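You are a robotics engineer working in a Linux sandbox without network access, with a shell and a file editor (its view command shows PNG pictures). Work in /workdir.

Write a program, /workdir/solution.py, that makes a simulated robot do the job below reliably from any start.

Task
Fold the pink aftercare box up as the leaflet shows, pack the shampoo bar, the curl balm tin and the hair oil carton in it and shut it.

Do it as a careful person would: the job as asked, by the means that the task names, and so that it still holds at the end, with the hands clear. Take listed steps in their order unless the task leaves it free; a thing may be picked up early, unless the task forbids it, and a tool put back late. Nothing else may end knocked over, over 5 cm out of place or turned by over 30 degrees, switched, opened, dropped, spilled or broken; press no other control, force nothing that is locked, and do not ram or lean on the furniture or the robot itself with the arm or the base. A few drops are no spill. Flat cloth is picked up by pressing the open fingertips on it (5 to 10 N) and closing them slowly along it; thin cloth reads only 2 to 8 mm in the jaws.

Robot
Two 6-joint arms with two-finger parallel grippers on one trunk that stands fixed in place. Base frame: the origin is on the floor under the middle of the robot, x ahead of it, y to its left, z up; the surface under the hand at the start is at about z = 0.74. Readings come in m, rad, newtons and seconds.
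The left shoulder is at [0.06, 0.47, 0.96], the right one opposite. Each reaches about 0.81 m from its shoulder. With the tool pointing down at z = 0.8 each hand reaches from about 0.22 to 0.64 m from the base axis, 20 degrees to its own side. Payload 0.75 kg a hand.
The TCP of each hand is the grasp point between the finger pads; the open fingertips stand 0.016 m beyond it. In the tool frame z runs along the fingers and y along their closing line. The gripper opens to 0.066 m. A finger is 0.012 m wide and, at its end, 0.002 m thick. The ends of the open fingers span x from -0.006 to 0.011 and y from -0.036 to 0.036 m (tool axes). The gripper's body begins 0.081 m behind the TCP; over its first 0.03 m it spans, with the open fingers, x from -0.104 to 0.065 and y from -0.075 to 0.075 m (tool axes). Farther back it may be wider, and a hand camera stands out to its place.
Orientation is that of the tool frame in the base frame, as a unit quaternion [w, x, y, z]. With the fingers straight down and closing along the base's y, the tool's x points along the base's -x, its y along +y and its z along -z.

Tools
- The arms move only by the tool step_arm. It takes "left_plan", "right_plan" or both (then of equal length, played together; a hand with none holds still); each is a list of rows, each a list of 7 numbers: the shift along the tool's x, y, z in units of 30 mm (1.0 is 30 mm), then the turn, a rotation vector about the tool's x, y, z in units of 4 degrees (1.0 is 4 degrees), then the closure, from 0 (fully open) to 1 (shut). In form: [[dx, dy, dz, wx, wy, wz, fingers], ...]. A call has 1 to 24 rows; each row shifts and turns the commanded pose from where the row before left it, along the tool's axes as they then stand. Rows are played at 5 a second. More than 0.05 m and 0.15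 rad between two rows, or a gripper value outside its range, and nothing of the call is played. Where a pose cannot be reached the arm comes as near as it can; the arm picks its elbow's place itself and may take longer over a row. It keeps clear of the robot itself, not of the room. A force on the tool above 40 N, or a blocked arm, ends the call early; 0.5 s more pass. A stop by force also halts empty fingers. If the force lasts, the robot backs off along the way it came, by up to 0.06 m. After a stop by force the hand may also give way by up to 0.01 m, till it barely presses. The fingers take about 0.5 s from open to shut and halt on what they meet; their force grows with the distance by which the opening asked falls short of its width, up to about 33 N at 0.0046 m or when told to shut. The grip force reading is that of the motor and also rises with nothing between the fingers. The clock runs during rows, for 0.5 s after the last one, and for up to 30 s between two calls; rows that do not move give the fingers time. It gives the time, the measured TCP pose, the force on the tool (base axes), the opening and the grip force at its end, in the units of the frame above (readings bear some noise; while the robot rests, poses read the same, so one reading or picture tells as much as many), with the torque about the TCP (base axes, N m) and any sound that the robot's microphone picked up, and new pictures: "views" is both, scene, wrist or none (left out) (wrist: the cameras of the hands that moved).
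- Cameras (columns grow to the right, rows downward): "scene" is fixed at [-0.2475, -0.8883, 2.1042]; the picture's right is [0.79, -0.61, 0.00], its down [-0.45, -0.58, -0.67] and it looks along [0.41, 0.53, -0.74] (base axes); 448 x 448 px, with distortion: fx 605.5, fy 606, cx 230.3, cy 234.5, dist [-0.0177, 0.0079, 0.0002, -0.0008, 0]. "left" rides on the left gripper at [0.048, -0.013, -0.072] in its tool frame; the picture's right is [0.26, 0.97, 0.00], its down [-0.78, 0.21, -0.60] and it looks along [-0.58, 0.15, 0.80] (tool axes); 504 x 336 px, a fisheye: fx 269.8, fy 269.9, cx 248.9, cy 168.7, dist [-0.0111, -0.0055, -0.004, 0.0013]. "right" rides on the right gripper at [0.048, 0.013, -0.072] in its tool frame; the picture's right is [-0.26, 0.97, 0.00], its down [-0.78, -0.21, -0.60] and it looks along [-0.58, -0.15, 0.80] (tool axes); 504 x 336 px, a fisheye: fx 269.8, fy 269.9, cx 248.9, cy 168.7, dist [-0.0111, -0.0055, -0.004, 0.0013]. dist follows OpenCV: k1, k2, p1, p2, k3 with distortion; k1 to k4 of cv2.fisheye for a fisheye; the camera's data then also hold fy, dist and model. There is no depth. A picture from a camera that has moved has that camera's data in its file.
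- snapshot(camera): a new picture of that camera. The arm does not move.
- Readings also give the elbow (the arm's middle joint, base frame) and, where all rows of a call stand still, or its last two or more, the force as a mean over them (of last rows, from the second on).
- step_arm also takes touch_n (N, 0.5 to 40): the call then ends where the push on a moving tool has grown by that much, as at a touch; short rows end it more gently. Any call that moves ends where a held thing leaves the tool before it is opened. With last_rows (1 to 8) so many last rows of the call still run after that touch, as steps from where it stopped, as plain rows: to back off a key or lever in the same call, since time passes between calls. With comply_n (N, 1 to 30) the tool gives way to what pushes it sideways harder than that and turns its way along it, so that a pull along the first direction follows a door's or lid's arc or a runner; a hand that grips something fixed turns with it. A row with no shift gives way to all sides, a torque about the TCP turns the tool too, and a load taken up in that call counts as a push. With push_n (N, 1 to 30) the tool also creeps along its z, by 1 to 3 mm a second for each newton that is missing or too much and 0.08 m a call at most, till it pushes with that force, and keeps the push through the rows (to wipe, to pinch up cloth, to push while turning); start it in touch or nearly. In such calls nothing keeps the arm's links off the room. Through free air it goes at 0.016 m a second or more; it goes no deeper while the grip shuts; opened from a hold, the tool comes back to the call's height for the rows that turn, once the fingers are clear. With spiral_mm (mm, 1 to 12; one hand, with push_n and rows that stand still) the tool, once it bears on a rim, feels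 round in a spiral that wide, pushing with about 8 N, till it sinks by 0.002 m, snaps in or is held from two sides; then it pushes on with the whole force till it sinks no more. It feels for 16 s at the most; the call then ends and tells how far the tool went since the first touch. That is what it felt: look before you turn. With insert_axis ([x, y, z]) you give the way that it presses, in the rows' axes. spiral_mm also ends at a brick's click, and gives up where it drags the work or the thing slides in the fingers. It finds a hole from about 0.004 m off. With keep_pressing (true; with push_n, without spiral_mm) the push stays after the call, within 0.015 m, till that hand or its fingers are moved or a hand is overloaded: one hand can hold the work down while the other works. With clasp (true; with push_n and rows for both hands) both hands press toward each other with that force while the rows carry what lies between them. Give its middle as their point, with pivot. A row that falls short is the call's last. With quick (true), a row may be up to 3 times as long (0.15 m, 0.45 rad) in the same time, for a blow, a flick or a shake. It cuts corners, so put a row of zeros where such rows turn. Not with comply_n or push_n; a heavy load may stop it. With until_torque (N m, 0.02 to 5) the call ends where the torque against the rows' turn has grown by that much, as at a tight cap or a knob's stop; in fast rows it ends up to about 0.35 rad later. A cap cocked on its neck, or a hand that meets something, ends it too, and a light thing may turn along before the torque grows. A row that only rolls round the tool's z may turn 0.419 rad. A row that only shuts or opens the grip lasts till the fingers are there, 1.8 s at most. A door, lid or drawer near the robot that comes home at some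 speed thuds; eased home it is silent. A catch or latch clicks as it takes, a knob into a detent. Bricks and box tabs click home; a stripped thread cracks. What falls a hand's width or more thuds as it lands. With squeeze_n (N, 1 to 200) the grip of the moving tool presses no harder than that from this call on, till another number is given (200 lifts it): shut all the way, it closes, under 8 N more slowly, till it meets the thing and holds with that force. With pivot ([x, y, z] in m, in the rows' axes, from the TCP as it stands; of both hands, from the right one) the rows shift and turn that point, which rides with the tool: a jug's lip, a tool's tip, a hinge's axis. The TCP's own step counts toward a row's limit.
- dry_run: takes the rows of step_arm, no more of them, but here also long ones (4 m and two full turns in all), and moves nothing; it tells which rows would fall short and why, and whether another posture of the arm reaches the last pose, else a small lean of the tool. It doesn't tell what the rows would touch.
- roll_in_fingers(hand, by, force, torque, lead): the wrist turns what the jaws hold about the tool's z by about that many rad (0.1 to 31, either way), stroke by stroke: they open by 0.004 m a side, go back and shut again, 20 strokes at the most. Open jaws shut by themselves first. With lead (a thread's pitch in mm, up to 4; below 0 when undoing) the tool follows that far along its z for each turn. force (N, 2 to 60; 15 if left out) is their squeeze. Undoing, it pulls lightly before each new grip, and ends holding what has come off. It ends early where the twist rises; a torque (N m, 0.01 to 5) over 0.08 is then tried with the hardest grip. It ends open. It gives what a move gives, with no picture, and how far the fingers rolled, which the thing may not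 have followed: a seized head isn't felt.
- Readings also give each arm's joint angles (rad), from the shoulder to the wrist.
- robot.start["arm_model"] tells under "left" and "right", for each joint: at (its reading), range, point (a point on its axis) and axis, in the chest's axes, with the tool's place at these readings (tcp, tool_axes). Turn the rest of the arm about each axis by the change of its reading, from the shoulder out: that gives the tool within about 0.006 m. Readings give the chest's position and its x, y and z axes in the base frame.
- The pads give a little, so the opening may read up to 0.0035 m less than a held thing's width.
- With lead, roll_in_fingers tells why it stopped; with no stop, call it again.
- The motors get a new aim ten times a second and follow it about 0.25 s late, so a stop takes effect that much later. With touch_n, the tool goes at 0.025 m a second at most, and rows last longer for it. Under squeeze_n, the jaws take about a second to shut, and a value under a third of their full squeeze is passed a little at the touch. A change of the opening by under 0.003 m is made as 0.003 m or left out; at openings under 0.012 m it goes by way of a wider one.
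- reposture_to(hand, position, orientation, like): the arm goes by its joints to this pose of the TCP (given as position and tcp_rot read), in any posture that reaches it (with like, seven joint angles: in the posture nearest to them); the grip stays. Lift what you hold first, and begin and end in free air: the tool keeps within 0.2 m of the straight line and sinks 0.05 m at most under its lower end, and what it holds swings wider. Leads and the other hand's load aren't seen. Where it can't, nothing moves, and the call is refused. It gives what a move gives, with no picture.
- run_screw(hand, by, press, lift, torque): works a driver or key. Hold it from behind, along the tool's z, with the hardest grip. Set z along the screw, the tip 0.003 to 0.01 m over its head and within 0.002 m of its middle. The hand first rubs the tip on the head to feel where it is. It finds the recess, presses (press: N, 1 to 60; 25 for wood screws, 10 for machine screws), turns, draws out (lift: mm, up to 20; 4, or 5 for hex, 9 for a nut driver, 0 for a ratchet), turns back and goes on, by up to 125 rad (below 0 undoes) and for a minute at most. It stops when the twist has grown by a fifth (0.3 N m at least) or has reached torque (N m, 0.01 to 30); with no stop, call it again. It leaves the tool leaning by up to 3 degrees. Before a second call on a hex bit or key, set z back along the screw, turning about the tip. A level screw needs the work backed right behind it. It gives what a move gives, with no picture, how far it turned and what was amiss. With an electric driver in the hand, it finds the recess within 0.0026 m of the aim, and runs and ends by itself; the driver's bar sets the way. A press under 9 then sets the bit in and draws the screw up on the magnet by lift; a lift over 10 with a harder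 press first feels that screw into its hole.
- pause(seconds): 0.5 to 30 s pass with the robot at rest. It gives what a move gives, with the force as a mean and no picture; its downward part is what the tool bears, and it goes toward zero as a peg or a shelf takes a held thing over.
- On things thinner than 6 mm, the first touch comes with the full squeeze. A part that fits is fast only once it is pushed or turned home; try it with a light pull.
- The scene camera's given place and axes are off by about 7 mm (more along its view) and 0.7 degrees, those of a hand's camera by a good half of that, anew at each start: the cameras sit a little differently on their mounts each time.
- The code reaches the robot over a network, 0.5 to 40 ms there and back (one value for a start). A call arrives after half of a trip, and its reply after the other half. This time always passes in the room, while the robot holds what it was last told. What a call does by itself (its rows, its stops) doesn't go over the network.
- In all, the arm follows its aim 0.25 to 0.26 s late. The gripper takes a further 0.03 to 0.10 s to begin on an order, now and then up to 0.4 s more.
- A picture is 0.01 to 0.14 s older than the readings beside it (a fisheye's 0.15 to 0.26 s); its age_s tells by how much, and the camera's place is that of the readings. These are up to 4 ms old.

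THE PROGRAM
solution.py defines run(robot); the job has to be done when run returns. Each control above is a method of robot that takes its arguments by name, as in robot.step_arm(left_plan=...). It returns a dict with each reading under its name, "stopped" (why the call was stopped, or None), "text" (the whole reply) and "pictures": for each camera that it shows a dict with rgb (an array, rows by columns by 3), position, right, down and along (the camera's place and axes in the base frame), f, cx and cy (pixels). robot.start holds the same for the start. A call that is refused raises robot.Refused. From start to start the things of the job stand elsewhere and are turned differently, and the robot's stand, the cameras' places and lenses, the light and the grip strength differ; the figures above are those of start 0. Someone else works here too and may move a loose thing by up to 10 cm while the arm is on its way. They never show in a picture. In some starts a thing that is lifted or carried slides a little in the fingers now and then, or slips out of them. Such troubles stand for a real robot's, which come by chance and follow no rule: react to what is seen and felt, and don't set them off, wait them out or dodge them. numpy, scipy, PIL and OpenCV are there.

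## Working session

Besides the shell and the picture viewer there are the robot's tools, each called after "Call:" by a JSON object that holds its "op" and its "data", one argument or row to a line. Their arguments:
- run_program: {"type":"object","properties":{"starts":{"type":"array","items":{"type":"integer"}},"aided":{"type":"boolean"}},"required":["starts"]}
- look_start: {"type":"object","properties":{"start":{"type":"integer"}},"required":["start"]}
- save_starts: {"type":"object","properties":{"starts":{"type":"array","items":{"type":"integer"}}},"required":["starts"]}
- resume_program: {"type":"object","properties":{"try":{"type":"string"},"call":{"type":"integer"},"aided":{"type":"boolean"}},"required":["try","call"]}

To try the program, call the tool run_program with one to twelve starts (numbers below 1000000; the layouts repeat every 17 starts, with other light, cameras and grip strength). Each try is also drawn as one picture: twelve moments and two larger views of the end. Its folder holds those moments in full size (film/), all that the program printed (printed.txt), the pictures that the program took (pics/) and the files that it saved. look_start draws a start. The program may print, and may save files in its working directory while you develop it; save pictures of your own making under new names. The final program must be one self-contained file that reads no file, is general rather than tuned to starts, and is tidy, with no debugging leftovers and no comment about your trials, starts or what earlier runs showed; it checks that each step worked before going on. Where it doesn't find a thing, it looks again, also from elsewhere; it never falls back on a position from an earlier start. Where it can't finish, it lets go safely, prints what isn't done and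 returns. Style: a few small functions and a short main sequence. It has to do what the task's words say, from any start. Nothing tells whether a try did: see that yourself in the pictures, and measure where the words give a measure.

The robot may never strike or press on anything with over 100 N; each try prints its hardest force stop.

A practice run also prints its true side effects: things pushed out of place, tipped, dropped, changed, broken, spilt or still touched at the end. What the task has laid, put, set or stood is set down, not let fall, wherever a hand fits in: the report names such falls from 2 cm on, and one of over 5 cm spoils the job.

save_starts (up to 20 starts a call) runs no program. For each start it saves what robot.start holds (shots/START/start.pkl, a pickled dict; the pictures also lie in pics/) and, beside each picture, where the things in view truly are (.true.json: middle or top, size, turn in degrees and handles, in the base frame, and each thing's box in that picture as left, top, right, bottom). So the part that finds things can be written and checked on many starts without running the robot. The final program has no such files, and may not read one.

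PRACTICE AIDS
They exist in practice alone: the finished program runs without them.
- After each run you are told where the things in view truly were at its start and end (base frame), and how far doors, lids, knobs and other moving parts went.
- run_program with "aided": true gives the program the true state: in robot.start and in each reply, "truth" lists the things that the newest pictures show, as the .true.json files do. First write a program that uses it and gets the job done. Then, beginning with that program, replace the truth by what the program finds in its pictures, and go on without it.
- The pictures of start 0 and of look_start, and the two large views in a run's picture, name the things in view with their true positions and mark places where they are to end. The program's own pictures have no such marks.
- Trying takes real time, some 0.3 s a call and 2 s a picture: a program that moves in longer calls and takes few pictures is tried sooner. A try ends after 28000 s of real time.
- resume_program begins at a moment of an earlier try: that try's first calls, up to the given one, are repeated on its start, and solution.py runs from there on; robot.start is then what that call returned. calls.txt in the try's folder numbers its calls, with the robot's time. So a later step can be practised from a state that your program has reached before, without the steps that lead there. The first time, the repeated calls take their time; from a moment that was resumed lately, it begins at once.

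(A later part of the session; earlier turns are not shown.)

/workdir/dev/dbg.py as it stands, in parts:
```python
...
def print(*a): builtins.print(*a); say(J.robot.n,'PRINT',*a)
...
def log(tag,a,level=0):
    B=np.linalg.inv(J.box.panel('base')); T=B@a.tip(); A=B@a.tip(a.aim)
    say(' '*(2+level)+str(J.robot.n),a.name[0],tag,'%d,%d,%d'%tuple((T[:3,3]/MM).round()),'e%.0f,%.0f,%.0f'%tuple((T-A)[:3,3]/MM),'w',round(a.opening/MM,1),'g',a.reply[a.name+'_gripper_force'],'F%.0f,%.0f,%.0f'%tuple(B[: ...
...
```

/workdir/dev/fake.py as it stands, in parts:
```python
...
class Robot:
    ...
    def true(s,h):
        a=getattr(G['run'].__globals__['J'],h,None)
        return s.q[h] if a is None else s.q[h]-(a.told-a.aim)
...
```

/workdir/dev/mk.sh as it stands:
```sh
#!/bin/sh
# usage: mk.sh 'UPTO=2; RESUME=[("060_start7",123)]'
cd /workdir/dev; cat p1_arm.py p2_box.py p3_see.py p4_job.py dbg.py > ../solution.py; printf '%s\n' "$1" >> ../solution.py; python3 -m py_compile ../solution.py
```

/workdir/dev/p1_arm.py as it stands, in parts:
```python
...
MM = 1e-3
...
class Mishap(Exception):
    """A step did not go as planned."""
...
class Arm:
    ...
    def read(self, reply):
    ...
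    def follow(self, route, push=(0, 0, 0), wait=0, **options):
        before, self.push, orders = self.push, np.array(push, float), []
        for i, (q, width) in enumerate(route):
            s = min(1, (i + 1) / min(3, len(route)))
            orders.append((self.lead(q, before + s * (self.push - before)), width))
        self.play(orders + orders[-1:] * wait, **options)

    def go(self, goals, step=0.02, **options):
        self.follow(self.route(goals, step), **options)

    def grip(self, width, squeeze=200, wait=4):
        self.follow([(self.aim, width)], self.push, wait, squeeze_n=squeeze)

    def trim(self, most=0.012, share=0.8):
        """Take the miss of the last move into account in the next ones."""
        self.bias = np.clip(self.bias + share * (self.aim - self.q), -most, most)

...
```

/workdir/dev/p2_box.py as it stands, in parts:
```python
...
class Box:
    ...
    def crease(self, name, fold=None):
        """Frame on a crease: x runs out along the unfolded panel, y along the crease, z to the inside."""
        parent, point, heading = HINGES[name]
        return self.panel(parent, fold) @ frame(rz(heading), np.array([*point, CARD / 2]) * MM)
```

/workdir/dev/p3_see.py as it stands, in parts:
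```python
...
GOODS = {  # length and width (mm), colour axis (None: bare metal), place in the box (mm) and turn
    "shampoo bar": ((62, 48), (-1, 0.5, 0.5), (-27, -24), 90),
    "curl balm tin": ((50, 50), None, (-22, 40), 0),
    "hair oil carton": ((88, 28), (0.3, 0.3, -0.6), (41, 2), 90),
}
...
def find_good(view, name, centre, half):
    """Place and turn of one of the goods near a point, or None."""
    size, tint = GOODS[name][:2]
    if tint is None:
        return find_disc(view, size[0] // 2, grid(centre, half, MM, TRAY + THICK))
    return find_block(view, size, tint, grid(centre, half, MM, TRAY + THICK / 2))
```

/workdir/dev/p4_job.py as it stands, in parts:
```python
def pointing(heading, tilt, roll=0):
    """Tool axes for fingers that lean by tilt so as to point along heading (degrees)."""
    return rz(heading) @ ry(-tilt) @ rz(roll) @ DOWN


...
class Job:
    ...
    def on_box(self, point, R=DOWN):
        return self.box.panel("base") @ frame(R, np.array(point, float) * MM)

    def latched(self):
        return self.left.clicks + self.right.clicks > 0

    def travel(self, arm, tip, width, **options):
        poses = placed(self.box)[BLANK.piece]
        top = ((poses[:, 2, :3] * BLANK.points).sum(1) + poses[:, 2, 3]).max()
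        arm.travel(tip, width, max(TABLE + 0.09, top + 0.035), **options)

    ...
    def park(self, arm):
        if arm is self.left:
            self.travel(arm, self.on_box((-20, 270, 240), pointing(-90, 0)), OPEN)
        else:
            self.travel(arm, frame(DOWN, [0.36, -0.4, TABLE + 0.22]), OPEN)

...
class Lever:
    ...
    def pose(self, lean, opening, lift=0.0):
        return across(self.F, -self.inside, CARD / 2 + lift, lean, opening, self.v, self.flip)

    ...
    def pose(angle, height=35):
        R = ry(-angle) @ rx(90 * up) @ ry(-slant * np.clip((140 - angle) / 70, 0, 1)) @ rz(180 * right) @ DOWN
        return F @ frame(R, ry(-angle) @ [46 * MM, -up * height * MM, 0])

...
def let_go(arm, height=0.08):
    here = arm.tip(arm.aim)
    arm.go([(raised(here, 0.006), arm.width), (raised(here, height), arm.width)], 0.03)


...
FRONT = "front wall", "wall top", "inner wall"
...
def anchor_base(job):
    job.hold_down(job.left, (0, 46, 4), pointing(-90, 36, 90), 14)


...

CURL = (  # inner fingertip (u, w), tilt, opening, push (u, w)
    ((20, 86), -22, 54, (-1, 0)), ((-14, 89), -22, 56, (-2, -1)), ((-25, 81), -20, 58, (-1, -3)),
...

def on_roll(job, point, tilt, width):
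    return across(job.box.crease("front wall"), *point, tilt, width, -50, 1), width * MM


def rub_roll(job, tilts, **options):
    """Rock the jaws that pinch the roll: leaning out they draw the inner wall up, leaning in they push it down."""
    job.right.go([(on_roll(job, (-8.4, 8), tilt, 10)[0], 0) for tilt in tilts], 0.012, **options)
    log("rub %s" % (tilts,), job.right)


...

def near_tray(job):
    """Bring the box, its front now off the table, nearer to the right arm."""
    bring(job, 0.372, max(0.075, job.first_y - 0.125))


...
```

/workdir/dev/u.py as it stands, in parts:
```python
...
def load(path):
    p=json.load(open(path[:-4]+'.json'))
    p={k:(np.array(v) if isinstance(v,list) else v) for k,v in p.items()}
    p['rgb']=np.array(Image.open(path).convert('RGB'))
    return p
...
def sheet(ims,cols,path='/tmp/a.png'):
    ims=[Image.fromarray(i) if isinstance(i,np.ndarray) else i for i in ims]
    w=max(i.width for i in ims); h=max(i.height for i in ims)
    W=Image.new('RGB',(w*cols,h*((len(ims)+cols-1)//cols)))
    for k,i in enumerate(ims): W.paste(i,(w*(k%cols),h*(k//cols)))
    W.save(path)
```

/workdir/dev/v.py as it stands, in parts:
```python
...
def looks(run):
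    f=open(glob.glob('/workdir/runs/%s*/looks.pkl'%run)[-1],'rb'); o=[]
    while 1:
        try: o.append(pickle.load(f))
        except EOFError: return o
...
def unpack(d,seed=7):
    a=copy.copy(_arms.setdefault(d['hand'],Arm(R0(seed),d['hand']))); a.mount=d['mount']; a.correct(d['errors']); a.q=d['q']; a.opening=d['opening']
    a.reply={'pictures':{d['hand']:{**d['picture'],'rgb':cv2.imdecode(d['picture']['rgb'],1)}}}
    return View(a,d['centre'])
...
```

```bash
cd /workdir/runs && cut -c1-190 067_start8/log.txt | head -90
```

```text
449 STAGE fold_front t0 real 709
  451 l glance 0.62 of 88 err 0 0 0.0
  455 l holds 1,46,3 e1,0,-1 w 0.0 g 17.8 F-2,1,15 (378 74 0 y-1 t0) rsi:83 lsi:81 rfe:88 rbe:90 lfe:90 lbe:91 fw:46 wt:13
  459 r curl 20 86 -50,-122,78 e0,-0,1 w 54.5 g 0.0 F-3,-5,0 (378 74 0 y-1 t0) fw:67 wt:15 iw:12
  460 r curl -14 89 -52,-90,78 e-2,-2,-2 w 54.3 g 0.0 F-3,-6,1 (378 74 0 y-1 t0) fw:87
  461 r curl -25 81 -52,-80,70 e-2,-2,-2 w 57.5 g 0.1 F-3,-5,2 (378 74 0 y-1 t0) rfe:92 lfe:93 fw:91 wt:24 iw:18
  462 r curl -32 72 -51,-74,64 e-1,-1,-2 w 57.5 g 0.8 F-2,-5,5 (378 74 0 y-1 t0) lfe:95 wt:35 iw:26
  463 r curl -35 62 -52,-69,57 e-2,-0,-1 w 55.4 g 1.6 F-3,-4,6 (378 74 0 y-1 t0) rfe:94 wt:48 iw:30
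  464 r curl -35 52 -52,-68,49 e-2,-1,-0 w 52.7 g 0.8 F-3,-4,6 (378 74 0 y-1 t0) lsi:84 fw:88 wt:63 iw:32
  465 r curl -34 42 -51,-67,38 e-1,-2,-3 w 45.6 g 0.2 F-3,-4,5 (378 74 0 y-1 t0) rsi:88 lsi:88 rfe:90 lfe:90 wt:84 iw:34
  466 r curl -33 31 -51,-65,30 e-1,-1,-1 w 42.7 g 0.7 F-3,-6,5 (378 74 0 y-1 t0) rsi:90 lsi:90 wt:96
  467 r curl -31 21 -50,-63,23 e-0,1,0 w 37.3 g 0.6 F-4,-4,4 (378 74 0 y-1 t0) iw:43
  468 r curl -28 12 -51,-63,17 e-1,2,3 w 34.3 g 0.6 F-4,-6,4 (378 73 0 y-1 t0) iw:50
  469 r curl -26 6 -51,-63,12 e-1,3,4 w 30.5 g 1.8 F-4,-7,6 (378 73 0 y-1 t0) iw:55
  470 r rub (3,) -50,-71,13 e-0,2,3 w 8.4 g 20.5 F0,1,-3 (379 74 0 y-1 t0) rsi:88 lsi:88 fw:90 wt:70 iw:110
  472 r eased -50,-70,13 e-0,3,3 w 14.0 g 6.1 F2,4,0 (379 74 1 y-1 t0) wt:71 iw:102
  477 l press 59,-70,54 e-1,0,-1 w 0.0 g 17.7 F-7,7,20 (379 73 1 y-1 t0)
  478 r rub (-4, 4) -50,-71,12 e0,2,2 w 14.0 g 6.3 F-4,-7,3 (379 73 1 y-1 t0)
  479 l press 60,-71,53 e-0,-0,-2 w 0.0 g 17.2 F-2,2,29 (379 73 1 y-1 t0)
  480 r rub (-4, 4) -50,-72,11 e0,1,1 w 14.3 g 6.6 F-4,-6,2 (379 73 1 y0 t0)
  481 l press 60,-71,53 e-0,-0,-2 w 0.0 g 17.9 F-11,7,33 (379 73 0 y0 t0)
  482 r rub (-4, 4) -50,-72,11 e0,1,1 w 14.3 g 6.9 F-4,-6,0 (378 72 0 y0 t0)
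  486 l glance 0.11 of 81 err 2 0 -1.0
  489 l holds 1,46,3 e1,-0,-1 w 0.0 g 17.3 F2,-2,14 (376 74 0 y0 t0) iw:105
  490 r rub (3,) -51,-72,11 e-1,1,1 w 8.4 g 25.2 F3,6,0 (377 75 1 y0 t0) wt:69 iw:111
  492 r eased -52,-71,12 e-2,2,2 w 13.8 g 4.6 F0,3,-0 (376 74 1 y0 t0) wt:71 iw:104
  497 l press 60,-72,54 e0,-1,-1 w 0.0 g 18.0 F6,-6,17 (376 74 1 y0 t0)
  498 r rub (-4, 4) -52,-72,10 e-2,1,0 w 13.2 g 6.3 F-4,-8,1 (376 74 0 y0 t0)
  499 l press 60,-72,54 e0,-1,-1 w 0.0 g 16.9 F1,-1,25 (376 74 0 y0 t0)
  500 r rub (-4, 4) -52,-72,10 e-2,1,0 w 13.2 g 6.4 F-4,-8,2 (376 74 0 y0 t0)
  501 l press 60,-72,54 e0,-1,-1 w 0.0 g 17.4 F-1,-1,34 (376 74 0 y0 t0)
  502 r rub (-4, 4) -52,-72,10 e-2,1,0 w 13.2 g 6.7 F-3,-7,0 (376 74 1 y0 t0)
  506 l glance 0.13 of 82 err 3 -2 -2.0
  510 l holds 0,45,3 e0,-1,-1 w 0.0 g 17.6 F-3,1,16 (376 75 0 y0 t0) iw:109
  511 r rub (3,) -52,-72,10 e-2,2,0 w 8.4 g 25.0 F4,8,-0 (376 75 0 y0 t0) iw:111
  513 r eased -53,-71,11 e-3,3,1 w 13.8 g 4.1 F4,8,1 (376 75 1 y0 t0) iw:104
  518 l press 62,-72,54 e2,-2,-1 w 0.0 g 17.7 F2,-3,17 (376 74 1 y0 t0)
  519 r rub (-4, 4) -52,-72,11 e-2,1,1 w 13.0 g 5.4 F-5,-8,1 (376 74 1 y0 t0)
  520 l press 62,-72,54 e2,-1,-1 w 0.0 g 17.3 F-8,4,24 (376 74 0 y0 t0) iw:106
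  521 r rub (-4, 4) -52,-72,10 e-2,1,0 w 12.7 g 8.4 F-5,-9,3 (376 74 0 y0 t0)
  522 l press 62,-72,54 e2,-2,-1 w 0.0 g 17.8 F6,-6,36 (376 74 0 y0 t0)
  523 r rub (-4, 4) -52,-72,10 e-2,1,-0 w 12.4 g 7.5 F-4,-8,0 (376 74 0 y0 t0)
  525 r off -50,-53,79 e0,-1,-2 w 65.9 g 0.1 F0,-0,-3 (377 94 1 y-1 t0) rsi:84 lsi:84 rfe:86 lfe:87 fw:52 wt:52 iw:62
533 LOOK t900 q0.89 (370 93 -0) err 1 1 0.4 rsi:85 lsi:84 rfe:90[86] lfe:90[87] fw:51 wt:55[52] iw:63 peak 37
  535 l glance 0.67 of 48 err 1 1 0.4
  540 l carried 80,-2,28 e-1,-2,-1 w 2.2 g 15.8 F-6,7,0 (377 71 2 y-1 t1) rsi:88 rfe:88
545 LOOK t921 q0.89 (370 70 -0) err 0 1 0.3 lfe:90[87] wt:55[52] peak 9
  547 l glance 0.61 of 97 err 0 1 0.3
  550 l holds 1,46,3 e1,-0,-1 w 0.0 g 19.1 F3,-3,12 (377 71 0 y-1 t0) rsi:83
  554 r curl 20 86 -51,-120,79 e-1,1,2 w 54.8 g 0.0 F-3,-4,1 (377 72 0 y-1 t0)
  555 r curl -14 89 -54,-87,80 e-4,1,0 w 54.8 g 0.1 F-4,-5,0 (377 72 0 y-1 t0)
  556 r curl -25 81 -53,-81,69 e-3,-2,-3 w 57.8 g 0.1 F-3,-5,1 (377 72 0 y-1 t0)
  557 r curl -32 72 -51,-77,60 e-1,-5,-6 w 57.8 g 0.1 F-3,-5,1 (377 72 0 y-1 t0)
  558 r curl -35 62 -50,-78,52 e0,-9,-5 w 55.1 g 1.0 F-4,-8,3 (377 72 0 y-1 t0) rfe:86 fw:50
  559 r curl -35 52 -50,-75,50 e0,-8,0 w 53.5 g 3.0 F-7,-13,13 (377 72 0 y-1 t0) rfe:90 lfe:89 wt:70 iw:42
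  560 r curl -34 42 -49,-71,49 e1,-5,8 w 48.3 g 9.0 F-8,-14,21 (377 72 0 y-1 t0) rfe:100 lfe:99 fw:56 wt:92 iw:17
  561 r curl -33 31 -49,-67,49 e1,-3,17 w 47.8 g 24.1 F-10,-18,27 (377 72 0 y0 t0) rsi:85 rfe:106 lfe:105 fw:60 wt:100 iw:7
  562 r curl -31 21 -49,-63,49 e1,1,26 w 47.8 g 24.7 F-12,-19,32 (377 72 0 y0 t0) lsi:86 rfe:110 lfe:110 fw:66 wt:104 iw:-0
563 STOP stopped in row 2 (right hand): the force on the tool passed its limit at 40 N (the readings are from after the
563 PRINT rolling the front wall in - stopped in row 2 (right hand): the force on the tool passed its limit at 40 N (the readings are from after the stop); the commanded pose is now the meas
574 LOOK t965 q0.83 (371 76 -1) err -0 -0 -0.1 fw:50 iw:63[30] peak 39
  576 l glance 0.20 of 88 err -0 -0 -0.1
  579 l holds 3,46,3 e3,0,-1 w 0.0 g 19.3 F3,-1,14 (379 78 0 y-1 t0) rsi:83 lsi:84 rfe:88 lfe:90 fw:51 wt:58 iw:30
  583 r curl 20 86 -50,-119,79 e-0,3,2 w 55.1 g 0.1 F-3,-5,-0 (379 78 0 y-1 t0)
  584 r curl -14 89 -54,-87,80 e-4,1,0 w 55.1 g 0.0 F-3,-6,1 (379 78 0 y-1 t0)
  585 r curl -25 81 -53,-81,68 e-3,-2,-5 w 58.1 g 0.0 F-3,-6,0 (379 78 0 y-1 t0)
  586 r curl -32 72 -53,-77,58 e-3,-5,-8 w 58.1 g 0.0 F-3,-6,1 (379 78 0 y-1 t0)
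  587 r curl -35 62 -50,-76,52 e-0,-7,-6 w 55.6 g 0.9 F-5,-7,4 (379 78 0 y-1 t0) wt:60
  588 r curl -35 52 -44,-78,46 e6,-11,-3 w 53.5 g 2.4 F-4,-12,8 (379 78 0 y-1 t0) fw:46 wt:82
  589 r curl -34 42 -35,-81,42 e15,-16,1 w 48.1 g 5.3 F-3,-15,14 (379 78 0 y-1 t0) rfe:85 fw:43 wt:96 iw:14
  590 r curl -33 31 -33,-87,31 e17,-23,-1 w 44.3 g 9.5 F-8,-23,16 (379 79 0 y-1 t0) rsi:88 lsi:85 fw:30 wt:122 iw:-5
  591 r curl -31 21 -31,-88,17 e19,-24,-5 w 36.2 g 10.5 F-7,-22,9 (381 83 0 y-2 t0) rsi:83 lsi:91 rfe:88 lfe:83 fw:6 wt:129 iw:6
592 STOP stopped in row 2 (right hand): the held thing left the tool; the commanded pose is now the measured one
  593 r curl -28 12 -43,-68,15 e7,-3,1 w 33.2 g 0.2 F0,-4,0 (381 83 0 y-2 t0) lsi:85 rfe:98 lfe:98 wt:117 iw:52
  594 r curl -26 6 -46,-60,22 e4,6,14 w 30.2 g 0.1 F-4,-8,2 (381 83 0 y-2 t0) rsi:81 lsi:82 rfe:101 lfe:101 fw:15 wt:110
  595 r rub (3,) -48,-66,22 e2,7,12 w 1.9 g 25.3 F4,9,0 (380 80 1 y-3 t0) rfe:93 lfe:93 fw:4 wt:108 iw:58
  597 r eased -47,-66,23 e3,7,14 w 2.4 g 8.5 F5,9,-0 (381 78 1 y-4 t0) fw:7 wt:105
  602 l press 61,-62,43 e1,9,-12 w 0.0 g 19.7 F-5,4,2 (381 78 1 y-4 t0)
  603 r rub (-4, 4) -48,-66,24 e2,7,14 w 2.7 g 7.4 F-3,-7,1 (382 77 1 y-5 t0) rfe:94 lfe:95
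  604 l press 59,-55,29 e-1,16,-26 w 0.0 g 19.7 F-4,3,2 (382 77 1 y-5 t0) rsi:75 fw:9
  605 r rub (-4, 4) -47,-66,23 e3,7,13 w 2.7 g 7.2 F-4,-7,1 (384 77 1 y-6 t0) wt:103 iw:60
  606 l press 56,-47,12 e-4,23,-43 w 0.0 g 20.2 F2,-2,2 (384 77 0 y-6 t0) rsi:61
  607 r rub (-4, 4) -46,-66,23 e4,7,14 w 2.7 g 6.6 F-4,-8,1 (384 76 1 y-5 t0)
  610 l glance 0.04 of 91 err -5 2 4.9
  613 l holds 0,45,3 e0,-1,-1 w 0.0 g 19.5 F3,-2,16 (384 76 0 y-6 t0) rsi:65
  614 r rub (3,) -47,-66,23 e3,7,14 w 1.9 g 25.1 F5,10,-3 (384 76 0 y-6 t0)
  616 r eased -47,-67,24 e3,7,14 w 2.4 g 8.9 F2,5,0 (384 76 0 y-6 t0) rsi:66
  621 l press 42,-81,48 e-18,-10,-7 w 0.0 g 19.5 F-3,-2,13 (385 77 1 y-4 t0) rsi:91 lsi:80 rfe:78 fw:7 wt:67 iw:28
  622 r rub (-4, 4) -44,-68,24 e6,5,14 w 2.4 g 9.1 F-3,-8,1 (386 77 1 y-4 t0) fw:4
  623 l press 42,-81,47 e-18,-10,-8 w 0.0 g 19.5 F-2,-5,22 (386 77 1 y-4 t0) lfe:93 fw:0
```

```bash
cd /workdir/dev && python3 - <<'E'
s=open('p4_job.py').read()
a=s.index('CURL = ('); b=s.index('def on_roll')
s=s[:a]+'''# The right hand's way round the roll: inner fingertip (u, w), tilt, opening, push (u, w).
OVER_STRAIGHT = (((115, 90), -22, 30, (0, 0)), ((90, 64), -22, 40, (0, 0)), ((20, 86), -22, 54, (-1, 0)),
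                 ((-14, 89), -22, 56, (-2, -1)), ((-25, 81), -20, 58, (-1, -3)), ((-32, 72), -15, 58, (0, -4)),
                 ((-35, 62), -12, 56, (1, -4)), ((-35, 52), -9, 52, (1, -4)))
OVER_HOOKED = (((15, 110), -40, 66, (0, 0)), ((-21, 66), -40, 66, (0, 0)), ((-38, 70), -34, 66, (-2, 0)),
               ((-48, 66), -26, 64, (-3, 0)), ((-46, 60), -16, 52, (-3, 0)), ((-35, 52), -9, 42, (-1, -2)))
INSIDE = (((-34, 42), -6, 44, (1, -4)), ((-33, 31), -3, 41, (1, -3)), ((-31, 21), 0, 37, (1, -2)),
          ((-28, 12), 2, 33, (0, -1)), ((-26, 6), 3, 30, (0, 0)))


'''+s[b:]
a=s.index('def rub_roll'); b=s.index('def near_tray')
s=s[:a]+'''def rub_roll(job, tilts, width=0.0, **options):
    """Rock the jaws that pinch the roll: leaning out they draw the inner wall up, leaning in they push it down."""
    job.right.go([(on_roll(job, (-8.4, 8), tilt, 10)[0], width) for tilt in tilts], 0.012, **options)
    log("rub %s" % (tilts,), job.right)


def curl(job):
    """Curl the inner wall over the ears and down into the box."""
    arm, F, fold = job.right, job.box.crease("front wall"), job.box.fold
    above, first, *rest = OVER_HOOKED if fold["wall top"] + fold["inner wall"] > 70 else OVER_STRAIGHT
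    job.travel(arm, *on_roll(job, *above[:3]))
    arm.go([on_roll(job, *first[:3])], 0.015)
    arm.trim()
    for *pose, push in rest + list(INSIDE):
        arm.go([on_roll(job, *pose)], 0.005, push=F[:3, :3] @ [push[0], 0, push[1]])
        log("curl %d %d" % pose[0], arm)
        if arm.force[2] > 17:
            raise Mishap("the roll does not give way")


def press_ridge(job):
    """Press on the top of the rolled wall till its tabs click into the base."""
    arm = job.left

    def over(y, z):
        return job.on_box((60, y, z), pointing(-130, 35, 90)), 0

    let_go(arm, 0.085)
    arm.go([over(0, 90), over(-70.5, 80)], 0.025)
    for z, step in ((64, 0.01), (55, 0.004)):
        arm.trim()
        arm.go([over(-70.5, z)], step)
    for newtons in (14, 22, 29):
        if not job.latched():
            arm.follow([(arm.aim, 0)], (0, 0, -newtons), wait=3)
            log("press", arm)
        if not job.latched():
            rub_roll(job, (-4, 4), job.right.width)
    arm.go([over(-70.5, 62), over(-70.5, 80), over(10, 90)], 0.025)


def roll_home(job):
    """Curl the front wall's roll, pinch it at its foot so that the tabs stand over their slots, and press them in."""
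    near_tray(job)
    arm = job.right
    anchor_base(job)
    job.box.fold.update({"right side": 86, "left side": 86, "right front ear": 89, "left front ear": 89})
    curl(job)
    job.box.fold.update(zip(FRONT, (51, 54, 55)))
    for hold in (0.0075, 0.0065, 0):
        if not job.left.push.any():
            anchor_base(job)
        rub_roll(job, (3,), wait=6, squeeze_n=200)
        for _ in range(4):
            if arm.opening > 10.5 * MM:
                rub_roll(job, (-13,))
                rub_roll(job, (-3 if arm.opening < 12 * MM else 3,))
        arm.grip(hold, wait=6)
        log("eased", arm)
        press_ridge(job)
        if job.latched():
            job.box.fold.update(zip(FRONT + ("right side", "left side"), (90, 80, 100, 89, 89)))
            break
    arm.go([on_roll(job, (-20, 8), 0, 28), on_roll(job, (-58, 20), 0, 66), on_roll(job, (-58, 80), 0, 66)], 0.01, squeeze_n=200)
    log("off", arm)
    job.park(arm)


'''+s[b:]
open('p4_job.py','w').write(s)
E
./mk.sh 'UPTO=3'; FAST=1 python3 fake.py 8 | tail -5;  ./mk.sh 'UPTO=3; RESUME=[("066_start8",449)]'
```

```text
ok 400 calls 706 s
```

Call:
{"op": "resume_program", "data": {
  "try": "066_start8",
  "call": 449,
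  "aided": true
}}

```text
start 8: the program ran to its end; ended at 835 s after 41 calls; force stops 0; side effects: none; picture: runs/068_start8/film.png
truly, at the start (base frame, m): pink aftercare box middle [0.477, 0.137, 0.741], turned 24.0 degrees; shampoo bar middle [0.512, -0.22, 0.754], turned 86.0 degrees; pink aftercare box inside top [0.476, 0.139, 0.743], turned 24.0 degrees; curl balm tin middle [0.435, -0.209, 0.754], turned 74.0 degrees; hair oil carton middle [0.362, -0.199, 0.754], turned 79.0 degrees; goods tray middle [0.438, -0.21, 0.745], turned 82.0 degrees; pink aftercare box left side middle [0.38, 0.093, 0.741], turned to -0.0 degrees (shut 90.0, open 0.0); pink aftercare box left back ear middle [0.339, 0.185, 0.741], turned to 0.0 degrees (shut 90.0, open 0.0); pink aftercare box left front ear middle [0.423, 0.0, 0.741], turned to -0.0 degrees (shut 90.0, open 0.0); pink aftercare box back wall middle [0.435, 0.229, 0.741], turned to -0.0 degrees (shut 90.0, open 0.0); pink aftercare box front wall middle [0.519, 0.045, 0.741], turned to -0.0 degrees (shut 90.0, open 0.0); pink aftercare box left lid wing middle [0.307, 0.28, 0.741], turned to 0.0 degrees (shut 90.0, open 0.0); pink aftercare box wall top middle [0.53, 0.02, 0.741], turned to -0.0 degrees (shut 90.0, open 0.0); pink aftercare box inner wall middle [0.542, -0.005, 0.741], turned to 0.0 degrees (shut 90.0, open 0.0); pink aftercare box lid middle [0.395, 0.317, 0.741], turned to 0.0 degrees (shut 90.0, open 0.0); pink aftercare box right side middle [0.574, 0.181, 0.741], turned to -0.0 degrees (shut 90.0, open 0.0)
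truly, at the end (base frame, m): pink aftercare box middle [0.377, 0.076, 0.742], turned 0.0 degrees; shampoo bar middle [0.512, -0.22, 0.754], turned 86.0 degrees; pink aftercare box inside top [0.377, 0.078, 0.743], turned 0.0 degrees; curl balm tin middle [0.435, -0.209, 0.754], turned 74.0 degrees; hair oil carton middle [0.362, -0.199, 0.754], turned 79.0 degrees; pink aftercare box lid flap middle [0.379, 0.365, 0.742], turned to 0.0 degrees (shut 90.0, open 0.0); pink aftercare box lid middle [0.378, 0.274, 0.741], turned to -0.0 degrees (shut 90.0, open 0.0); pink aftercare box left lid wing middle [0.282, 0.277, 0.742], turned to 0.3 degrees (shut 90.0, open 0.0); pink aftercare box right lid wing middle [0.474, 0.276, 0.742], turned to 0.2 degrees (shut 90.0, open 0.0); pink aftercare box left back ear middle [0.323, 0.149, 0.766], turned to 90.7 degrees (shut 90.0, open 0.0); pink aftercare box back wall middle [0.378, 0.178, 0.741], turned to -0.0 degrees (shut 90.0, open 0.0); goods tray middle [0.438, -0.21, 0.745], turned 82.0 degrees; pink aftercare box right back ear middle [0.432, 0.149, 0.766], turned to 90.3 degrees (shut 90.0, open 0.0); pink aftercare box left side middle [0.295, 0.077, 0.766], turned to 89.0 degrees (shut 90.0, open 0.0); pink aftercare box right side middle [0.459, 0.076, 0.766], turned to 89.0 degrees (shut 90.0, open 0.0); pink aftercare box wall top middle [0.377, 0.003, 0.791], turned to 82.8 degrees (shut 90.0, open 0.0)
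truly, parts that move: pink aftercare box left side turns from 90 (shut) to 0 (open) degrees: -0 at the start, -0 to 90.1 on the way, 89 at the end; pink aftercare box left back ear turns from 90 (shut) to 0 (open) degrees: 0 at the start, 0 to 90.7 on the way, 90.7 at the end; pink aftercare box left front ear turns from 90 (shut) to 0 (open) degrees: -0 at the start, -0 to 96.6 on the way, 89.6 at the end; pink aftercare box back wall turns from 90 (shut) to 0 (open) degrees: -0 at the start, -0 to 0.2 on the way, -0 at the end; pink aftercare box front wall turns from 90 (shut) to 0 (open) degrees: -0 at the start, -0 to 90.8 on the way, 89.4 at the end; pink aftercare box left lid wing turns from 90 (shut) to 0 (open) degrees: 0 at the start, 0 to 0.3 on the way, 0.3 at the end; pink aftercare box wall top turns from 90 (shut) to 0 (open) degrees: -0 at the start, -0 to 97.4 on the way, 82.8 at the end; pink aftercare box inner wall turns from 90 (shut) to 0 (open) degrees: 0 at the start, 0 to 110.1 on the way, 96.3 at the end
```

```bash
cd /workdir/runs && cut -c1-190 068_start8/log.txt | sed -n 11,70p
```

```text
  466 r curl -33 31 -51,-65,31 e-1,-1,-0 w 41.6 g 0.6 F-3,-5,6 (378 73 0 y-1 t0) rsi:90 lsi:90 wt:95 iw:33
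  467 r curl -31 21 -51,-63,24 e-1,1,1 w 36.2 g 1.2 F-3,-4,5 (378 73 0 y-1 t0) rfe:90 lfe:90 wt:97 iw:42
  468 r curl -28 12 -52,-62,17 e-2,3,3 w 33.5 g 0.3 F-3,-5,4 (378 73 0 y-1 t0) iw:49
  469 r curl -26 6 -51,-63,13 e-1,3,5 w 29.7 g 3.4 F-6,-9,6 (378 73 0 y-1 t0) iw:56
  470 r rub (3,) -50,-71,14 e-0,2,4 w 8.6 g 16.8 F0,1,-2 (379 74 0 y-1 t0) wt:70 iw:110
  471 r eased -50,-71,14 e-0,2,4 w 8.6 g 17.0 F1,2,-4 (379 74 1 y-1 t0)
  476 l press 60,-70,54 e0,0,-1 w 0.0 g 17.9 F2,-2,18 (380 74 1 y-1 t0) wt:72 iw:108
477 KEY heard click, click
  477 r rub (-4, 4) -49,-72,12 e1,1,3 w 8.9 g 16.9 F-4,-7,3 (380 74 0 y-1 t0) wt:84 iw:97
  479 r off -49,-50,80 e1,1,-2 w 65.9 g 0.0 F1,1,-4 (377 76 1 y0 t0)
486 LOOK t830 q0.94 (370 75 -0) err 0 0 -0.3 fw:89 wt:79[83] iw:99[96] peak 18
```

```bash
cd /workdir
cd dev; cat bench.py show.py v.py gl.py; grep -v '^ ' ../runs/066_start1/log.txt | tail -22 | cut -c1-200
```

```text
# usage: bench.py run [run...] : refit the saved looks
exec(open('/workdir/dev/v.py').read())
SH={n:''.join(w[0] for w in n.split())+(n.split()[-1][1] if n in('lid','left side','right side') else '') for n in HINGES}
for run in sys.argv[1:]:
    run,*sel=run.split(':'); g=None
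    for L in looks(run):
        if L['kind']!='box' or sel and str(L['n']) not in sel: continue
        V=[unpack(d) for d in L['views']]; b=mkbox(L['before']); T=L['truth']
        for n in HINGES:
            if abs(b.fold[n])<4 and n in T and abs(T[n]['now'])<2: b.fold[n]=0.
        t=time.time(); q=fit_box(V,b,L['names']); t=time.time()-t; d=np.array([(b.x-T['']['centre'][0])/MM,(b.y-T['']['centre'][1])/MM,b.yaw-T['']['yaw']]) if '' in T else np.zeros(3)
        if g is None: g=d
        print(run,L['n'],'q%.2f %.1fs'%(q,t),'err %.0f %.0f %.1f'%tuple(d-g),*['%s:%.0f[%.0f]'%(SH[n],b.fold[n],T[n]['now']) for n in HINGES if n in T and (n in L['names'] and len(L['names'])<7 or abs(T[n]['now']-b.fold[n])>2.5)])
# usage: show.py run call [est] : pictures of a look with the true (or fitted) model
exec(open('/workdir/dev/v.py').read())
L=[l for l in looks(sys.argv[1]) if l['n']==int(sys.argv[2])][0]; b=mkbox(L['after']); V=[unpack(d) for d in L['views']]
if len(sys.argv)<4: truefold(L,b)
def d2(v):
    im=cv2.resize(np.dstack([(v.pink*120+20).clip(0,255).astype(np.uint8)]*3),None,fx=2,fy=2,interpolation=cv2.INTER_CUBIC)
    for u,w in v.pixels(BLANK.contour(v.eye()@placed(b))[2]): cv2.circle(im,(int((u+.5)*2),int((w+.5)*2)),1,(0,200,0),-1)
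    return im[::-1,::-1]
sheet([cv2.resize(v.rgb.astype(np.uint8),None,fx=2,fy=2,interpolation=cv2.INTER_CUBIC)[::-1,::-1][140:,100:900].copy() for v in V]+[d2(v)[140:,100:900].copy() for v in V],len(V))
# offline vision harness
import sys,pickle,numpy as np,glob,json,time,copy
sys.path.insert(0,'/workdir/dev')
from u import sheet
exec(''.join(open('/workdir/dev/'+f).read() for f in('p1_arm.py','p2_box.py','p3_see.py')))
np.set_printoptions(precision=3,suppress=True,linewidth=200)
class R0:
    def __init__(s,n=7): s.start=pickle.load(open(f'/workdir/shots/{n}/start.pkl','rb'))
def draw(view,poses,scale=2,pink=False):
    im=view.rgb.astype(np.uint8) if not pink else np.dstack([(view.pink*200+30).clip(0,255).astype(np.uint8)]*3)
    im=im.copy(); im[view.known<.5]=im[view.known<.5]//2+np.uint8([0,0,60])
    im=cv2.resize(im,None,fx=scale,fy=scale,interpolation=cv2.INTER_CUBIC)
    for u,v in view.pixels(BLANK.contour(poses)[2]): cv2.circle(im,(int((u+.5)*scale),int((v+.5)*scale)),1,(0,200,0),-1)
    return im[::-1,::-1].copy()
def log_score(score,r,c):
    global SC
    s=score.copy(); s[max(r-20,0):r+20,max(c-20,0):c+20]=0; SC=(round(float(score.max()),2),round(float(s.max()),2))
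def looks(run):
    f=open(glob.glob('/workdir/runs/%s*/looks.pkl'%run)[-1],'rb'); o=[]
    while 1:
        try: o.append(pickle.load(f))
        except EOFError: return o
_arms={}
def unpack(d,seed=7):
    a=copy.copy(_arms.setdefault(d['hand'],Arm(R0(seed),d['hand']))); a.mount=d['mount']; a.correct(d['errors']); a.q=d['q']; a.opening=d['opening']
    a.reply={'pictures':{d['hand']:{**d['picture'],'rgb':cv2.imdecode(d['picture']['rgb'],1)}}}
    return View(a,d['centre'])
def mkbox(st):
    b=Box(*st[:3]); b.fold=dict(st[3]); return b
def truefold(L,b):
    for n in HINGES:
        if n in L['truth']: b.fold[n]=L['truth'][n]['now']
    return b
exec(open('/workdir/dev/v.py').read())
import os
rng=np.random.default_rng(0)
for run in sys.argv[1:]:
  for L in looks(run):
    if L['kind']!='glance': continue
    V=[unpack(d) for d in L['views']]; b=mkbox(L['after']); truefold(L,b) if 'T' in os.environ else 0
    sc,most=agreement(V,b,PIECES); c=copy.copy(b); refine(V,c,[],(8,4,2)); s2,m2=agreement(V,c,PIECES); o=[]
    for r in (.02,.02,.05,.05,.09,.09):
        a=rng.uniform(0,7); d=copy.copy(b); d.x+=r*np.cos(a); d.y+=r*np.sin(a); s3,m3=agreement(V,d,PIECES); o.append('%.2f/%d'%(s3/max(m3,1),m3))
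    print(run,L['n'],V[0].arm.name[0],'%.2f/%d'%(sc/max(most,1),most),'refined %.2f by %.1f %.1f %.1f'%(s2/max(m2,1),(c.x-b.x)/MM,(c.y-b.y)/MM,c.yaw-b.yaw),'| off',*o)
359 LOOK t632 q0.92 (388 172 -1) err -1 -2 -0.3 lbe:91 peak 8
362 STAGE fold_front t637 real 619
389 LOOK t688 q0.92 (388 175 -1) err -1 -3 -0.6 rfe:87 lfe:81 wt:0 iw:0 peak 33
416 LOOK t740 q0.95 (396 185 -5) err -1 -3 -1.1 lfe:78 wt:11[6] iw:4[10] peak 31
443 LOOK t779 q0.94 (393 187 -5) err -0 -3 -1.1 lsi:81 rfe:89 lfe:90 fw:45 wt:15[11] iw:7[13] peak 18
456 LOOK t804 q0.95 (371 76 -1) err -1 -2 -1.0 wt:14[11] iw:6[13] peak 9
485 KEY heard click, click
494 LOOK t864 q0.95 (368 79 1) err -1 -2 -0.5 fw:89 peak 26
494 STAGE fold_lid t864 real 863
518 LOOK t905 q0.81 (368 76 1) err -1 -1 -0.3 wt:79[82] bw:35 li:0 rlw:0 llw:0 lf:0 peak 11
531 LOOK t938 q0.66 (368 77 1) err -2 -1 -1.2 wt:79[82] bw:35 li:0 rlw:78 lf:0[-3] peak 8
544 LOOK t970 q0.71 (368 77 1) err -3 -1 -0.3 wt:78[82] bw:34 li:0 llw:81 lf:0[-4] peak 8
558 LOOK t1001 q0.74 (368 77 1) err -2 -2 -1.1 wt:78[82] bw:0[3] li:0 lf:74 peak 8
579 LOOK t1033 q0.86 (367 77 1) err -3 -2 -0.8 wt:78[82] bw:0 li:0 rlw:91 peak 24
601 LOOK t1068 q0.83 (367 77 1) err -2 -1 -0.8 wt:78[82] bw:0 li:0 llw:92 peak 25
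608 STOP stopped in row 4 (left hand): the force on the tool passed its limit at 42 N (the readings are from after the 
608 PRINT folding the back wall - stopped in row 4 (left hand): the force on the tool passed its limit at 42 N (the readings are from after the stop); the commanded pose is now the measured one
619 LOOK t1097 q0.86 (368 76 1) err -2 -2 -1.0 wt:78[82] bw:6 li:0 peak 11
644 LOOK t1139 q0.92 (368 74 1) err -2 -1 -0.9 wt:78[82] bw:35 li:0 peak 15
653 LOOK t1156 q0.92 (368 74 1) err -1 -1 -0.8 wt:77[81] peak 5
653 STAGE pack t1156 real 1278
661 PRINT Not done: finding the shampoo bar
```

```bash
cd /workdir/dev; cat > /tmp/g.py <<'E'
exec(open('/workdir/dev/v.py').read())
ims=[]
for L in looks('066_start1'):
    if L['kind']=='good':
        v=unpack(L['views'][0]); print(L['n'],L['name'],L['centre'],L['half'],v.table, find_good(v,L['name'],L['centre'],L['half']),{k:L['truth'][k]['centre'] for k in L['truth'] if k in GOODS})
        ims.append(v.rgb.astype(np.uint8)[::-1,::-1].copy())
sheet(ims,2)
E
python3 /tmp/g.py; sed -n '/^601/,/^644/p' ../runs/066_start1/log.txt | cut -c1-170; grep -n "def sheet" -A8 u.py
```

```text
655 shampoo bar (0.43, np.float64(-0.22594312193569666)) 0.24700000000000003 [147.979 150.965 154.235] None {'shampoo bar': [0.289, -0.333, 0.754], 'curl balm tin': [0.361, -0.303, 0.754], 'hair oil carton': [0.429, -0.275, 0.754]}
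657 shampoo bar (np.float64(0.3688281302397689), np.float64(0.02405687806430333)) 0.195 [146.594 149.812 152.875] None {'shampoo bar': [0.289, -0.333, 0.754], 'curl balm tin': [0.361, -0.303, 0.754], 'hair oil carton': [0.429, -0.275, 0.754]}
659 shampoo bar (0.5, np.float64(-0.09594312193569668)) 0.22100000000000003 [141.406 144.906 148.156] None {'shampoo bar': [0.289, -0.333, 0.754], 'curl balm tin': [0.361, -0.303, 0.754], 'hair oil carton': [0.429, -0.275, 0.754]}
661 shampoo bar (0.4, -0.4) 0.24700000000000003 [147.    150.453 151.984] None {'shampoo bar': [0.289, -0.333, 0.754], 'curl balm tin': [0.361, -0.303, 0.754], 'hair oil carton': [0.429, -0.275, 0.754]}
601 LOOK t1068 q0.83 (367 77 1) err -2 -1 -0.8 wt:78[82] bw:0 li:0 llw:92 peak 25
  604 l glance 0.13 of 91 err -2 -1 -0.8
608 STOP stopped in row 4 (left hand): the force on the tool passed its limit at 42 N (the readings are from after the 
608 PRINT folding the back wall - stopped in row 4 (left hand): the force on the tool passed its limit at 42 N (the readings are from after the stop); the commanded pose 
619 LOOK t1097 q0.86 (368 76 1) err -2 -2 -1.0 wt:78[82] bw:6 li:0 peak 11
  623 r glance 0.73 of 47 err -2 -2 -1.0
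  627 r holds -32,-74,20 e-2,-1,-3 w 8.5 g 20.3 F-2,-3,9 (369 77 0 y2 t0) bw:6 lf:71
  630 l glance 0.10 of 103 err -2 1 -1.0
  634 l under 0,230,24 e-0,5,-1 w 65.9 g 0.1 F-7,8,10 (369 77 9 y2 t6)
  637 l raised 0,22,191 e-0,1,-0 w 65.9 g 0.1 F-4,4,1 (369 77 1 y2 t0) li:13
644 LOOK t1139 q0.92 (368 74 1) err -2 -1 -0.9 wt:78[82] bw:35 li:0 peak 15
37:def sheet(ims,cols,path='/tmp/a.png'):
38-    ims=[Image.fromarray(i) if isinstance(i,np.ndarray) else i for i in ims]
39-    w=max(i.width for i in ims); h=max(i.height for i in ims)
40-    W=Image.new('RGB',(w*cols,h*((len(ims)+cols-1)//cols)))
41-    for k,i in enumerate(ims): W.paste(i,(w*(k%cols),h*(k//cols)))
42-    W.save(path)
```

View /tmp/a.png

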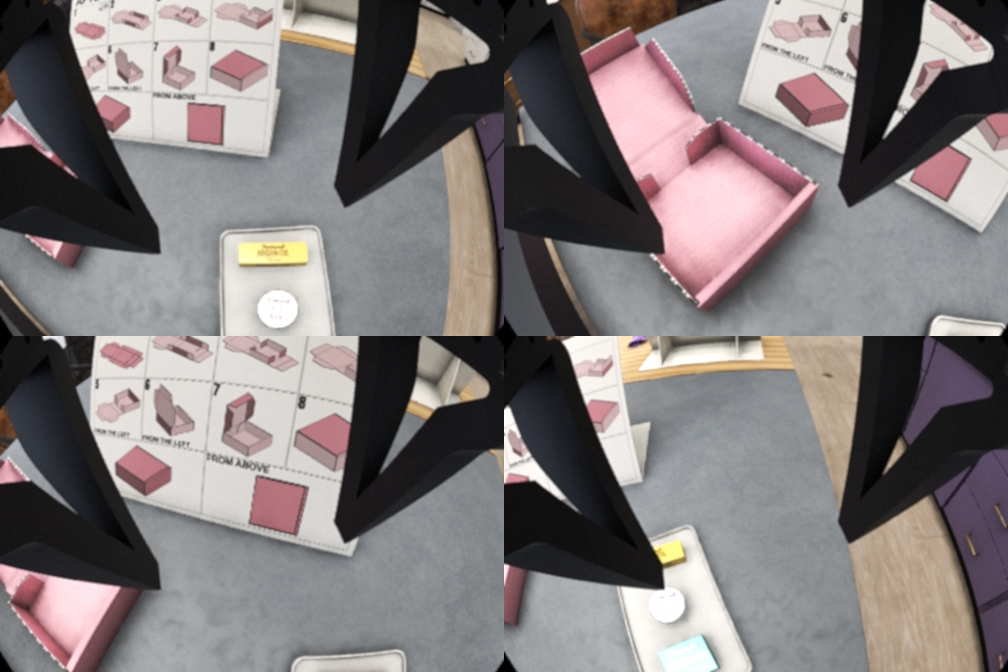

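```bash
cd /workdir/dev; ls ../shots; cat > /tmp/g.py <<'E'
import json,glob,numpy as np
for s in range(17):
    T={t['name']:t for f in glob.glob(f'/workdir/shots/{s}/pics/*.true.json') for t in json.load(open(f))['things']}
    f=lambda n:'%4d %4d %4d'%(*np.round(np.array(T[n]['centre'][:2])*1000),T[n]['yaw']) if n in T else '-'
    print(s,'box',f('pink aftercare box'),'| tray',f('goods tray'),'| bar',f('shampoo bar'),'| tin',f('curl balm tin'),'| carton',f('hair oil carton'))
print([ (n,t.get('size')) for n,t in T.items() if not n.startswith('pink')])
E
python3 /tmp/g.py
```

```text
0
1
10
11
12
13
14
15
16
2
3
4
5
6
7
8
9
0 box  457   53   24 | tray  467 -281 -107 | bar  395 -259 -103 | tin  469 -282 -115 | carton  539 -304 -110
1 box  371   29   13 | tray - | bar  289 -333  -64 | tin  361 -303  -76 | carton  429 -275  -71
2 box  447  147  -11 | tray  450 -181   94 | bar  525 -175   98 | tin  447 -181   86 | carton  374 -186   91
3 box  437   -7   -6 | tray  431 -323  120 | bar  496 -285  124 | tin  428 -325  112 | carton  365 -361  117
4 box  422   79   31 | tray  422 -303 -171 | bar  410 -229 -167 | tin  423 -306 -179 | carton  434 -378 -174
5 box  388  106   -8 | tray  419 -220 -151 | bar  382 -155 -147 | tin  420 -223 -159 | carton  456 -286 -154
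6 box  470  101  -11 | tray  459 -211   71 | bar  530 -236   75 | tin  456 -210   63 | carton  388 -186   68
7 box  379   65    5 | tray  417 -285  103 | bar  490 -268  107 | tin  414 -286   95 | carton  343 -302  100
8 box  477  137   24 | tray  438 -210   82 | bar  512 -220   86 | tin  435 -209   74 | carton  362 -199   79
9 box  495  214   -8 | tray  519  -86  -74 | bar  447 -106  -70 | tin  522  -85  -82 | carton  592  -66  -77
10 box  441  227   -9 | tray  370  -75  104 | bar  443  -57  108 | tin  367  -76   96 | carton  296  -93  101
11 box  423  181   24 | tray  405 -152  104 | bar  478 -134  108 | tin  402 -153   96 | carton  332 -171  101
12 box  430  190   -2 | tray  405 -173 -101 | bar  331 -158  -97 | tin  408 -174 -109 | carton  479 -188 -104
13 box  388  112  -11 | tray  417 -254  113 | bar  486 -225  117 | tin  414 -256  105 | carton  347 -285  110
14 box  381  161   21 | tray  396 -208  159 | bar  423 -138  163 | tin  395 -211  151 | carton  369 -279  156
15 box  446  118   -6 | tray  383 -203  163 | bar  405 -131  167 | tin  382 -206  155 | carton  360 -275  160
16 box  406  212   -2 | tray - | bar  450 -126   93 | tin  372 -125   81 | carton  299 -124   86
[('shampoo bar', [0.062, 0.048, 0.02]), ('curl balm tin', [0.05, 0.05, 0.02]), ('hair oil carton', [0.088, 0.028, 0.02])]
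```

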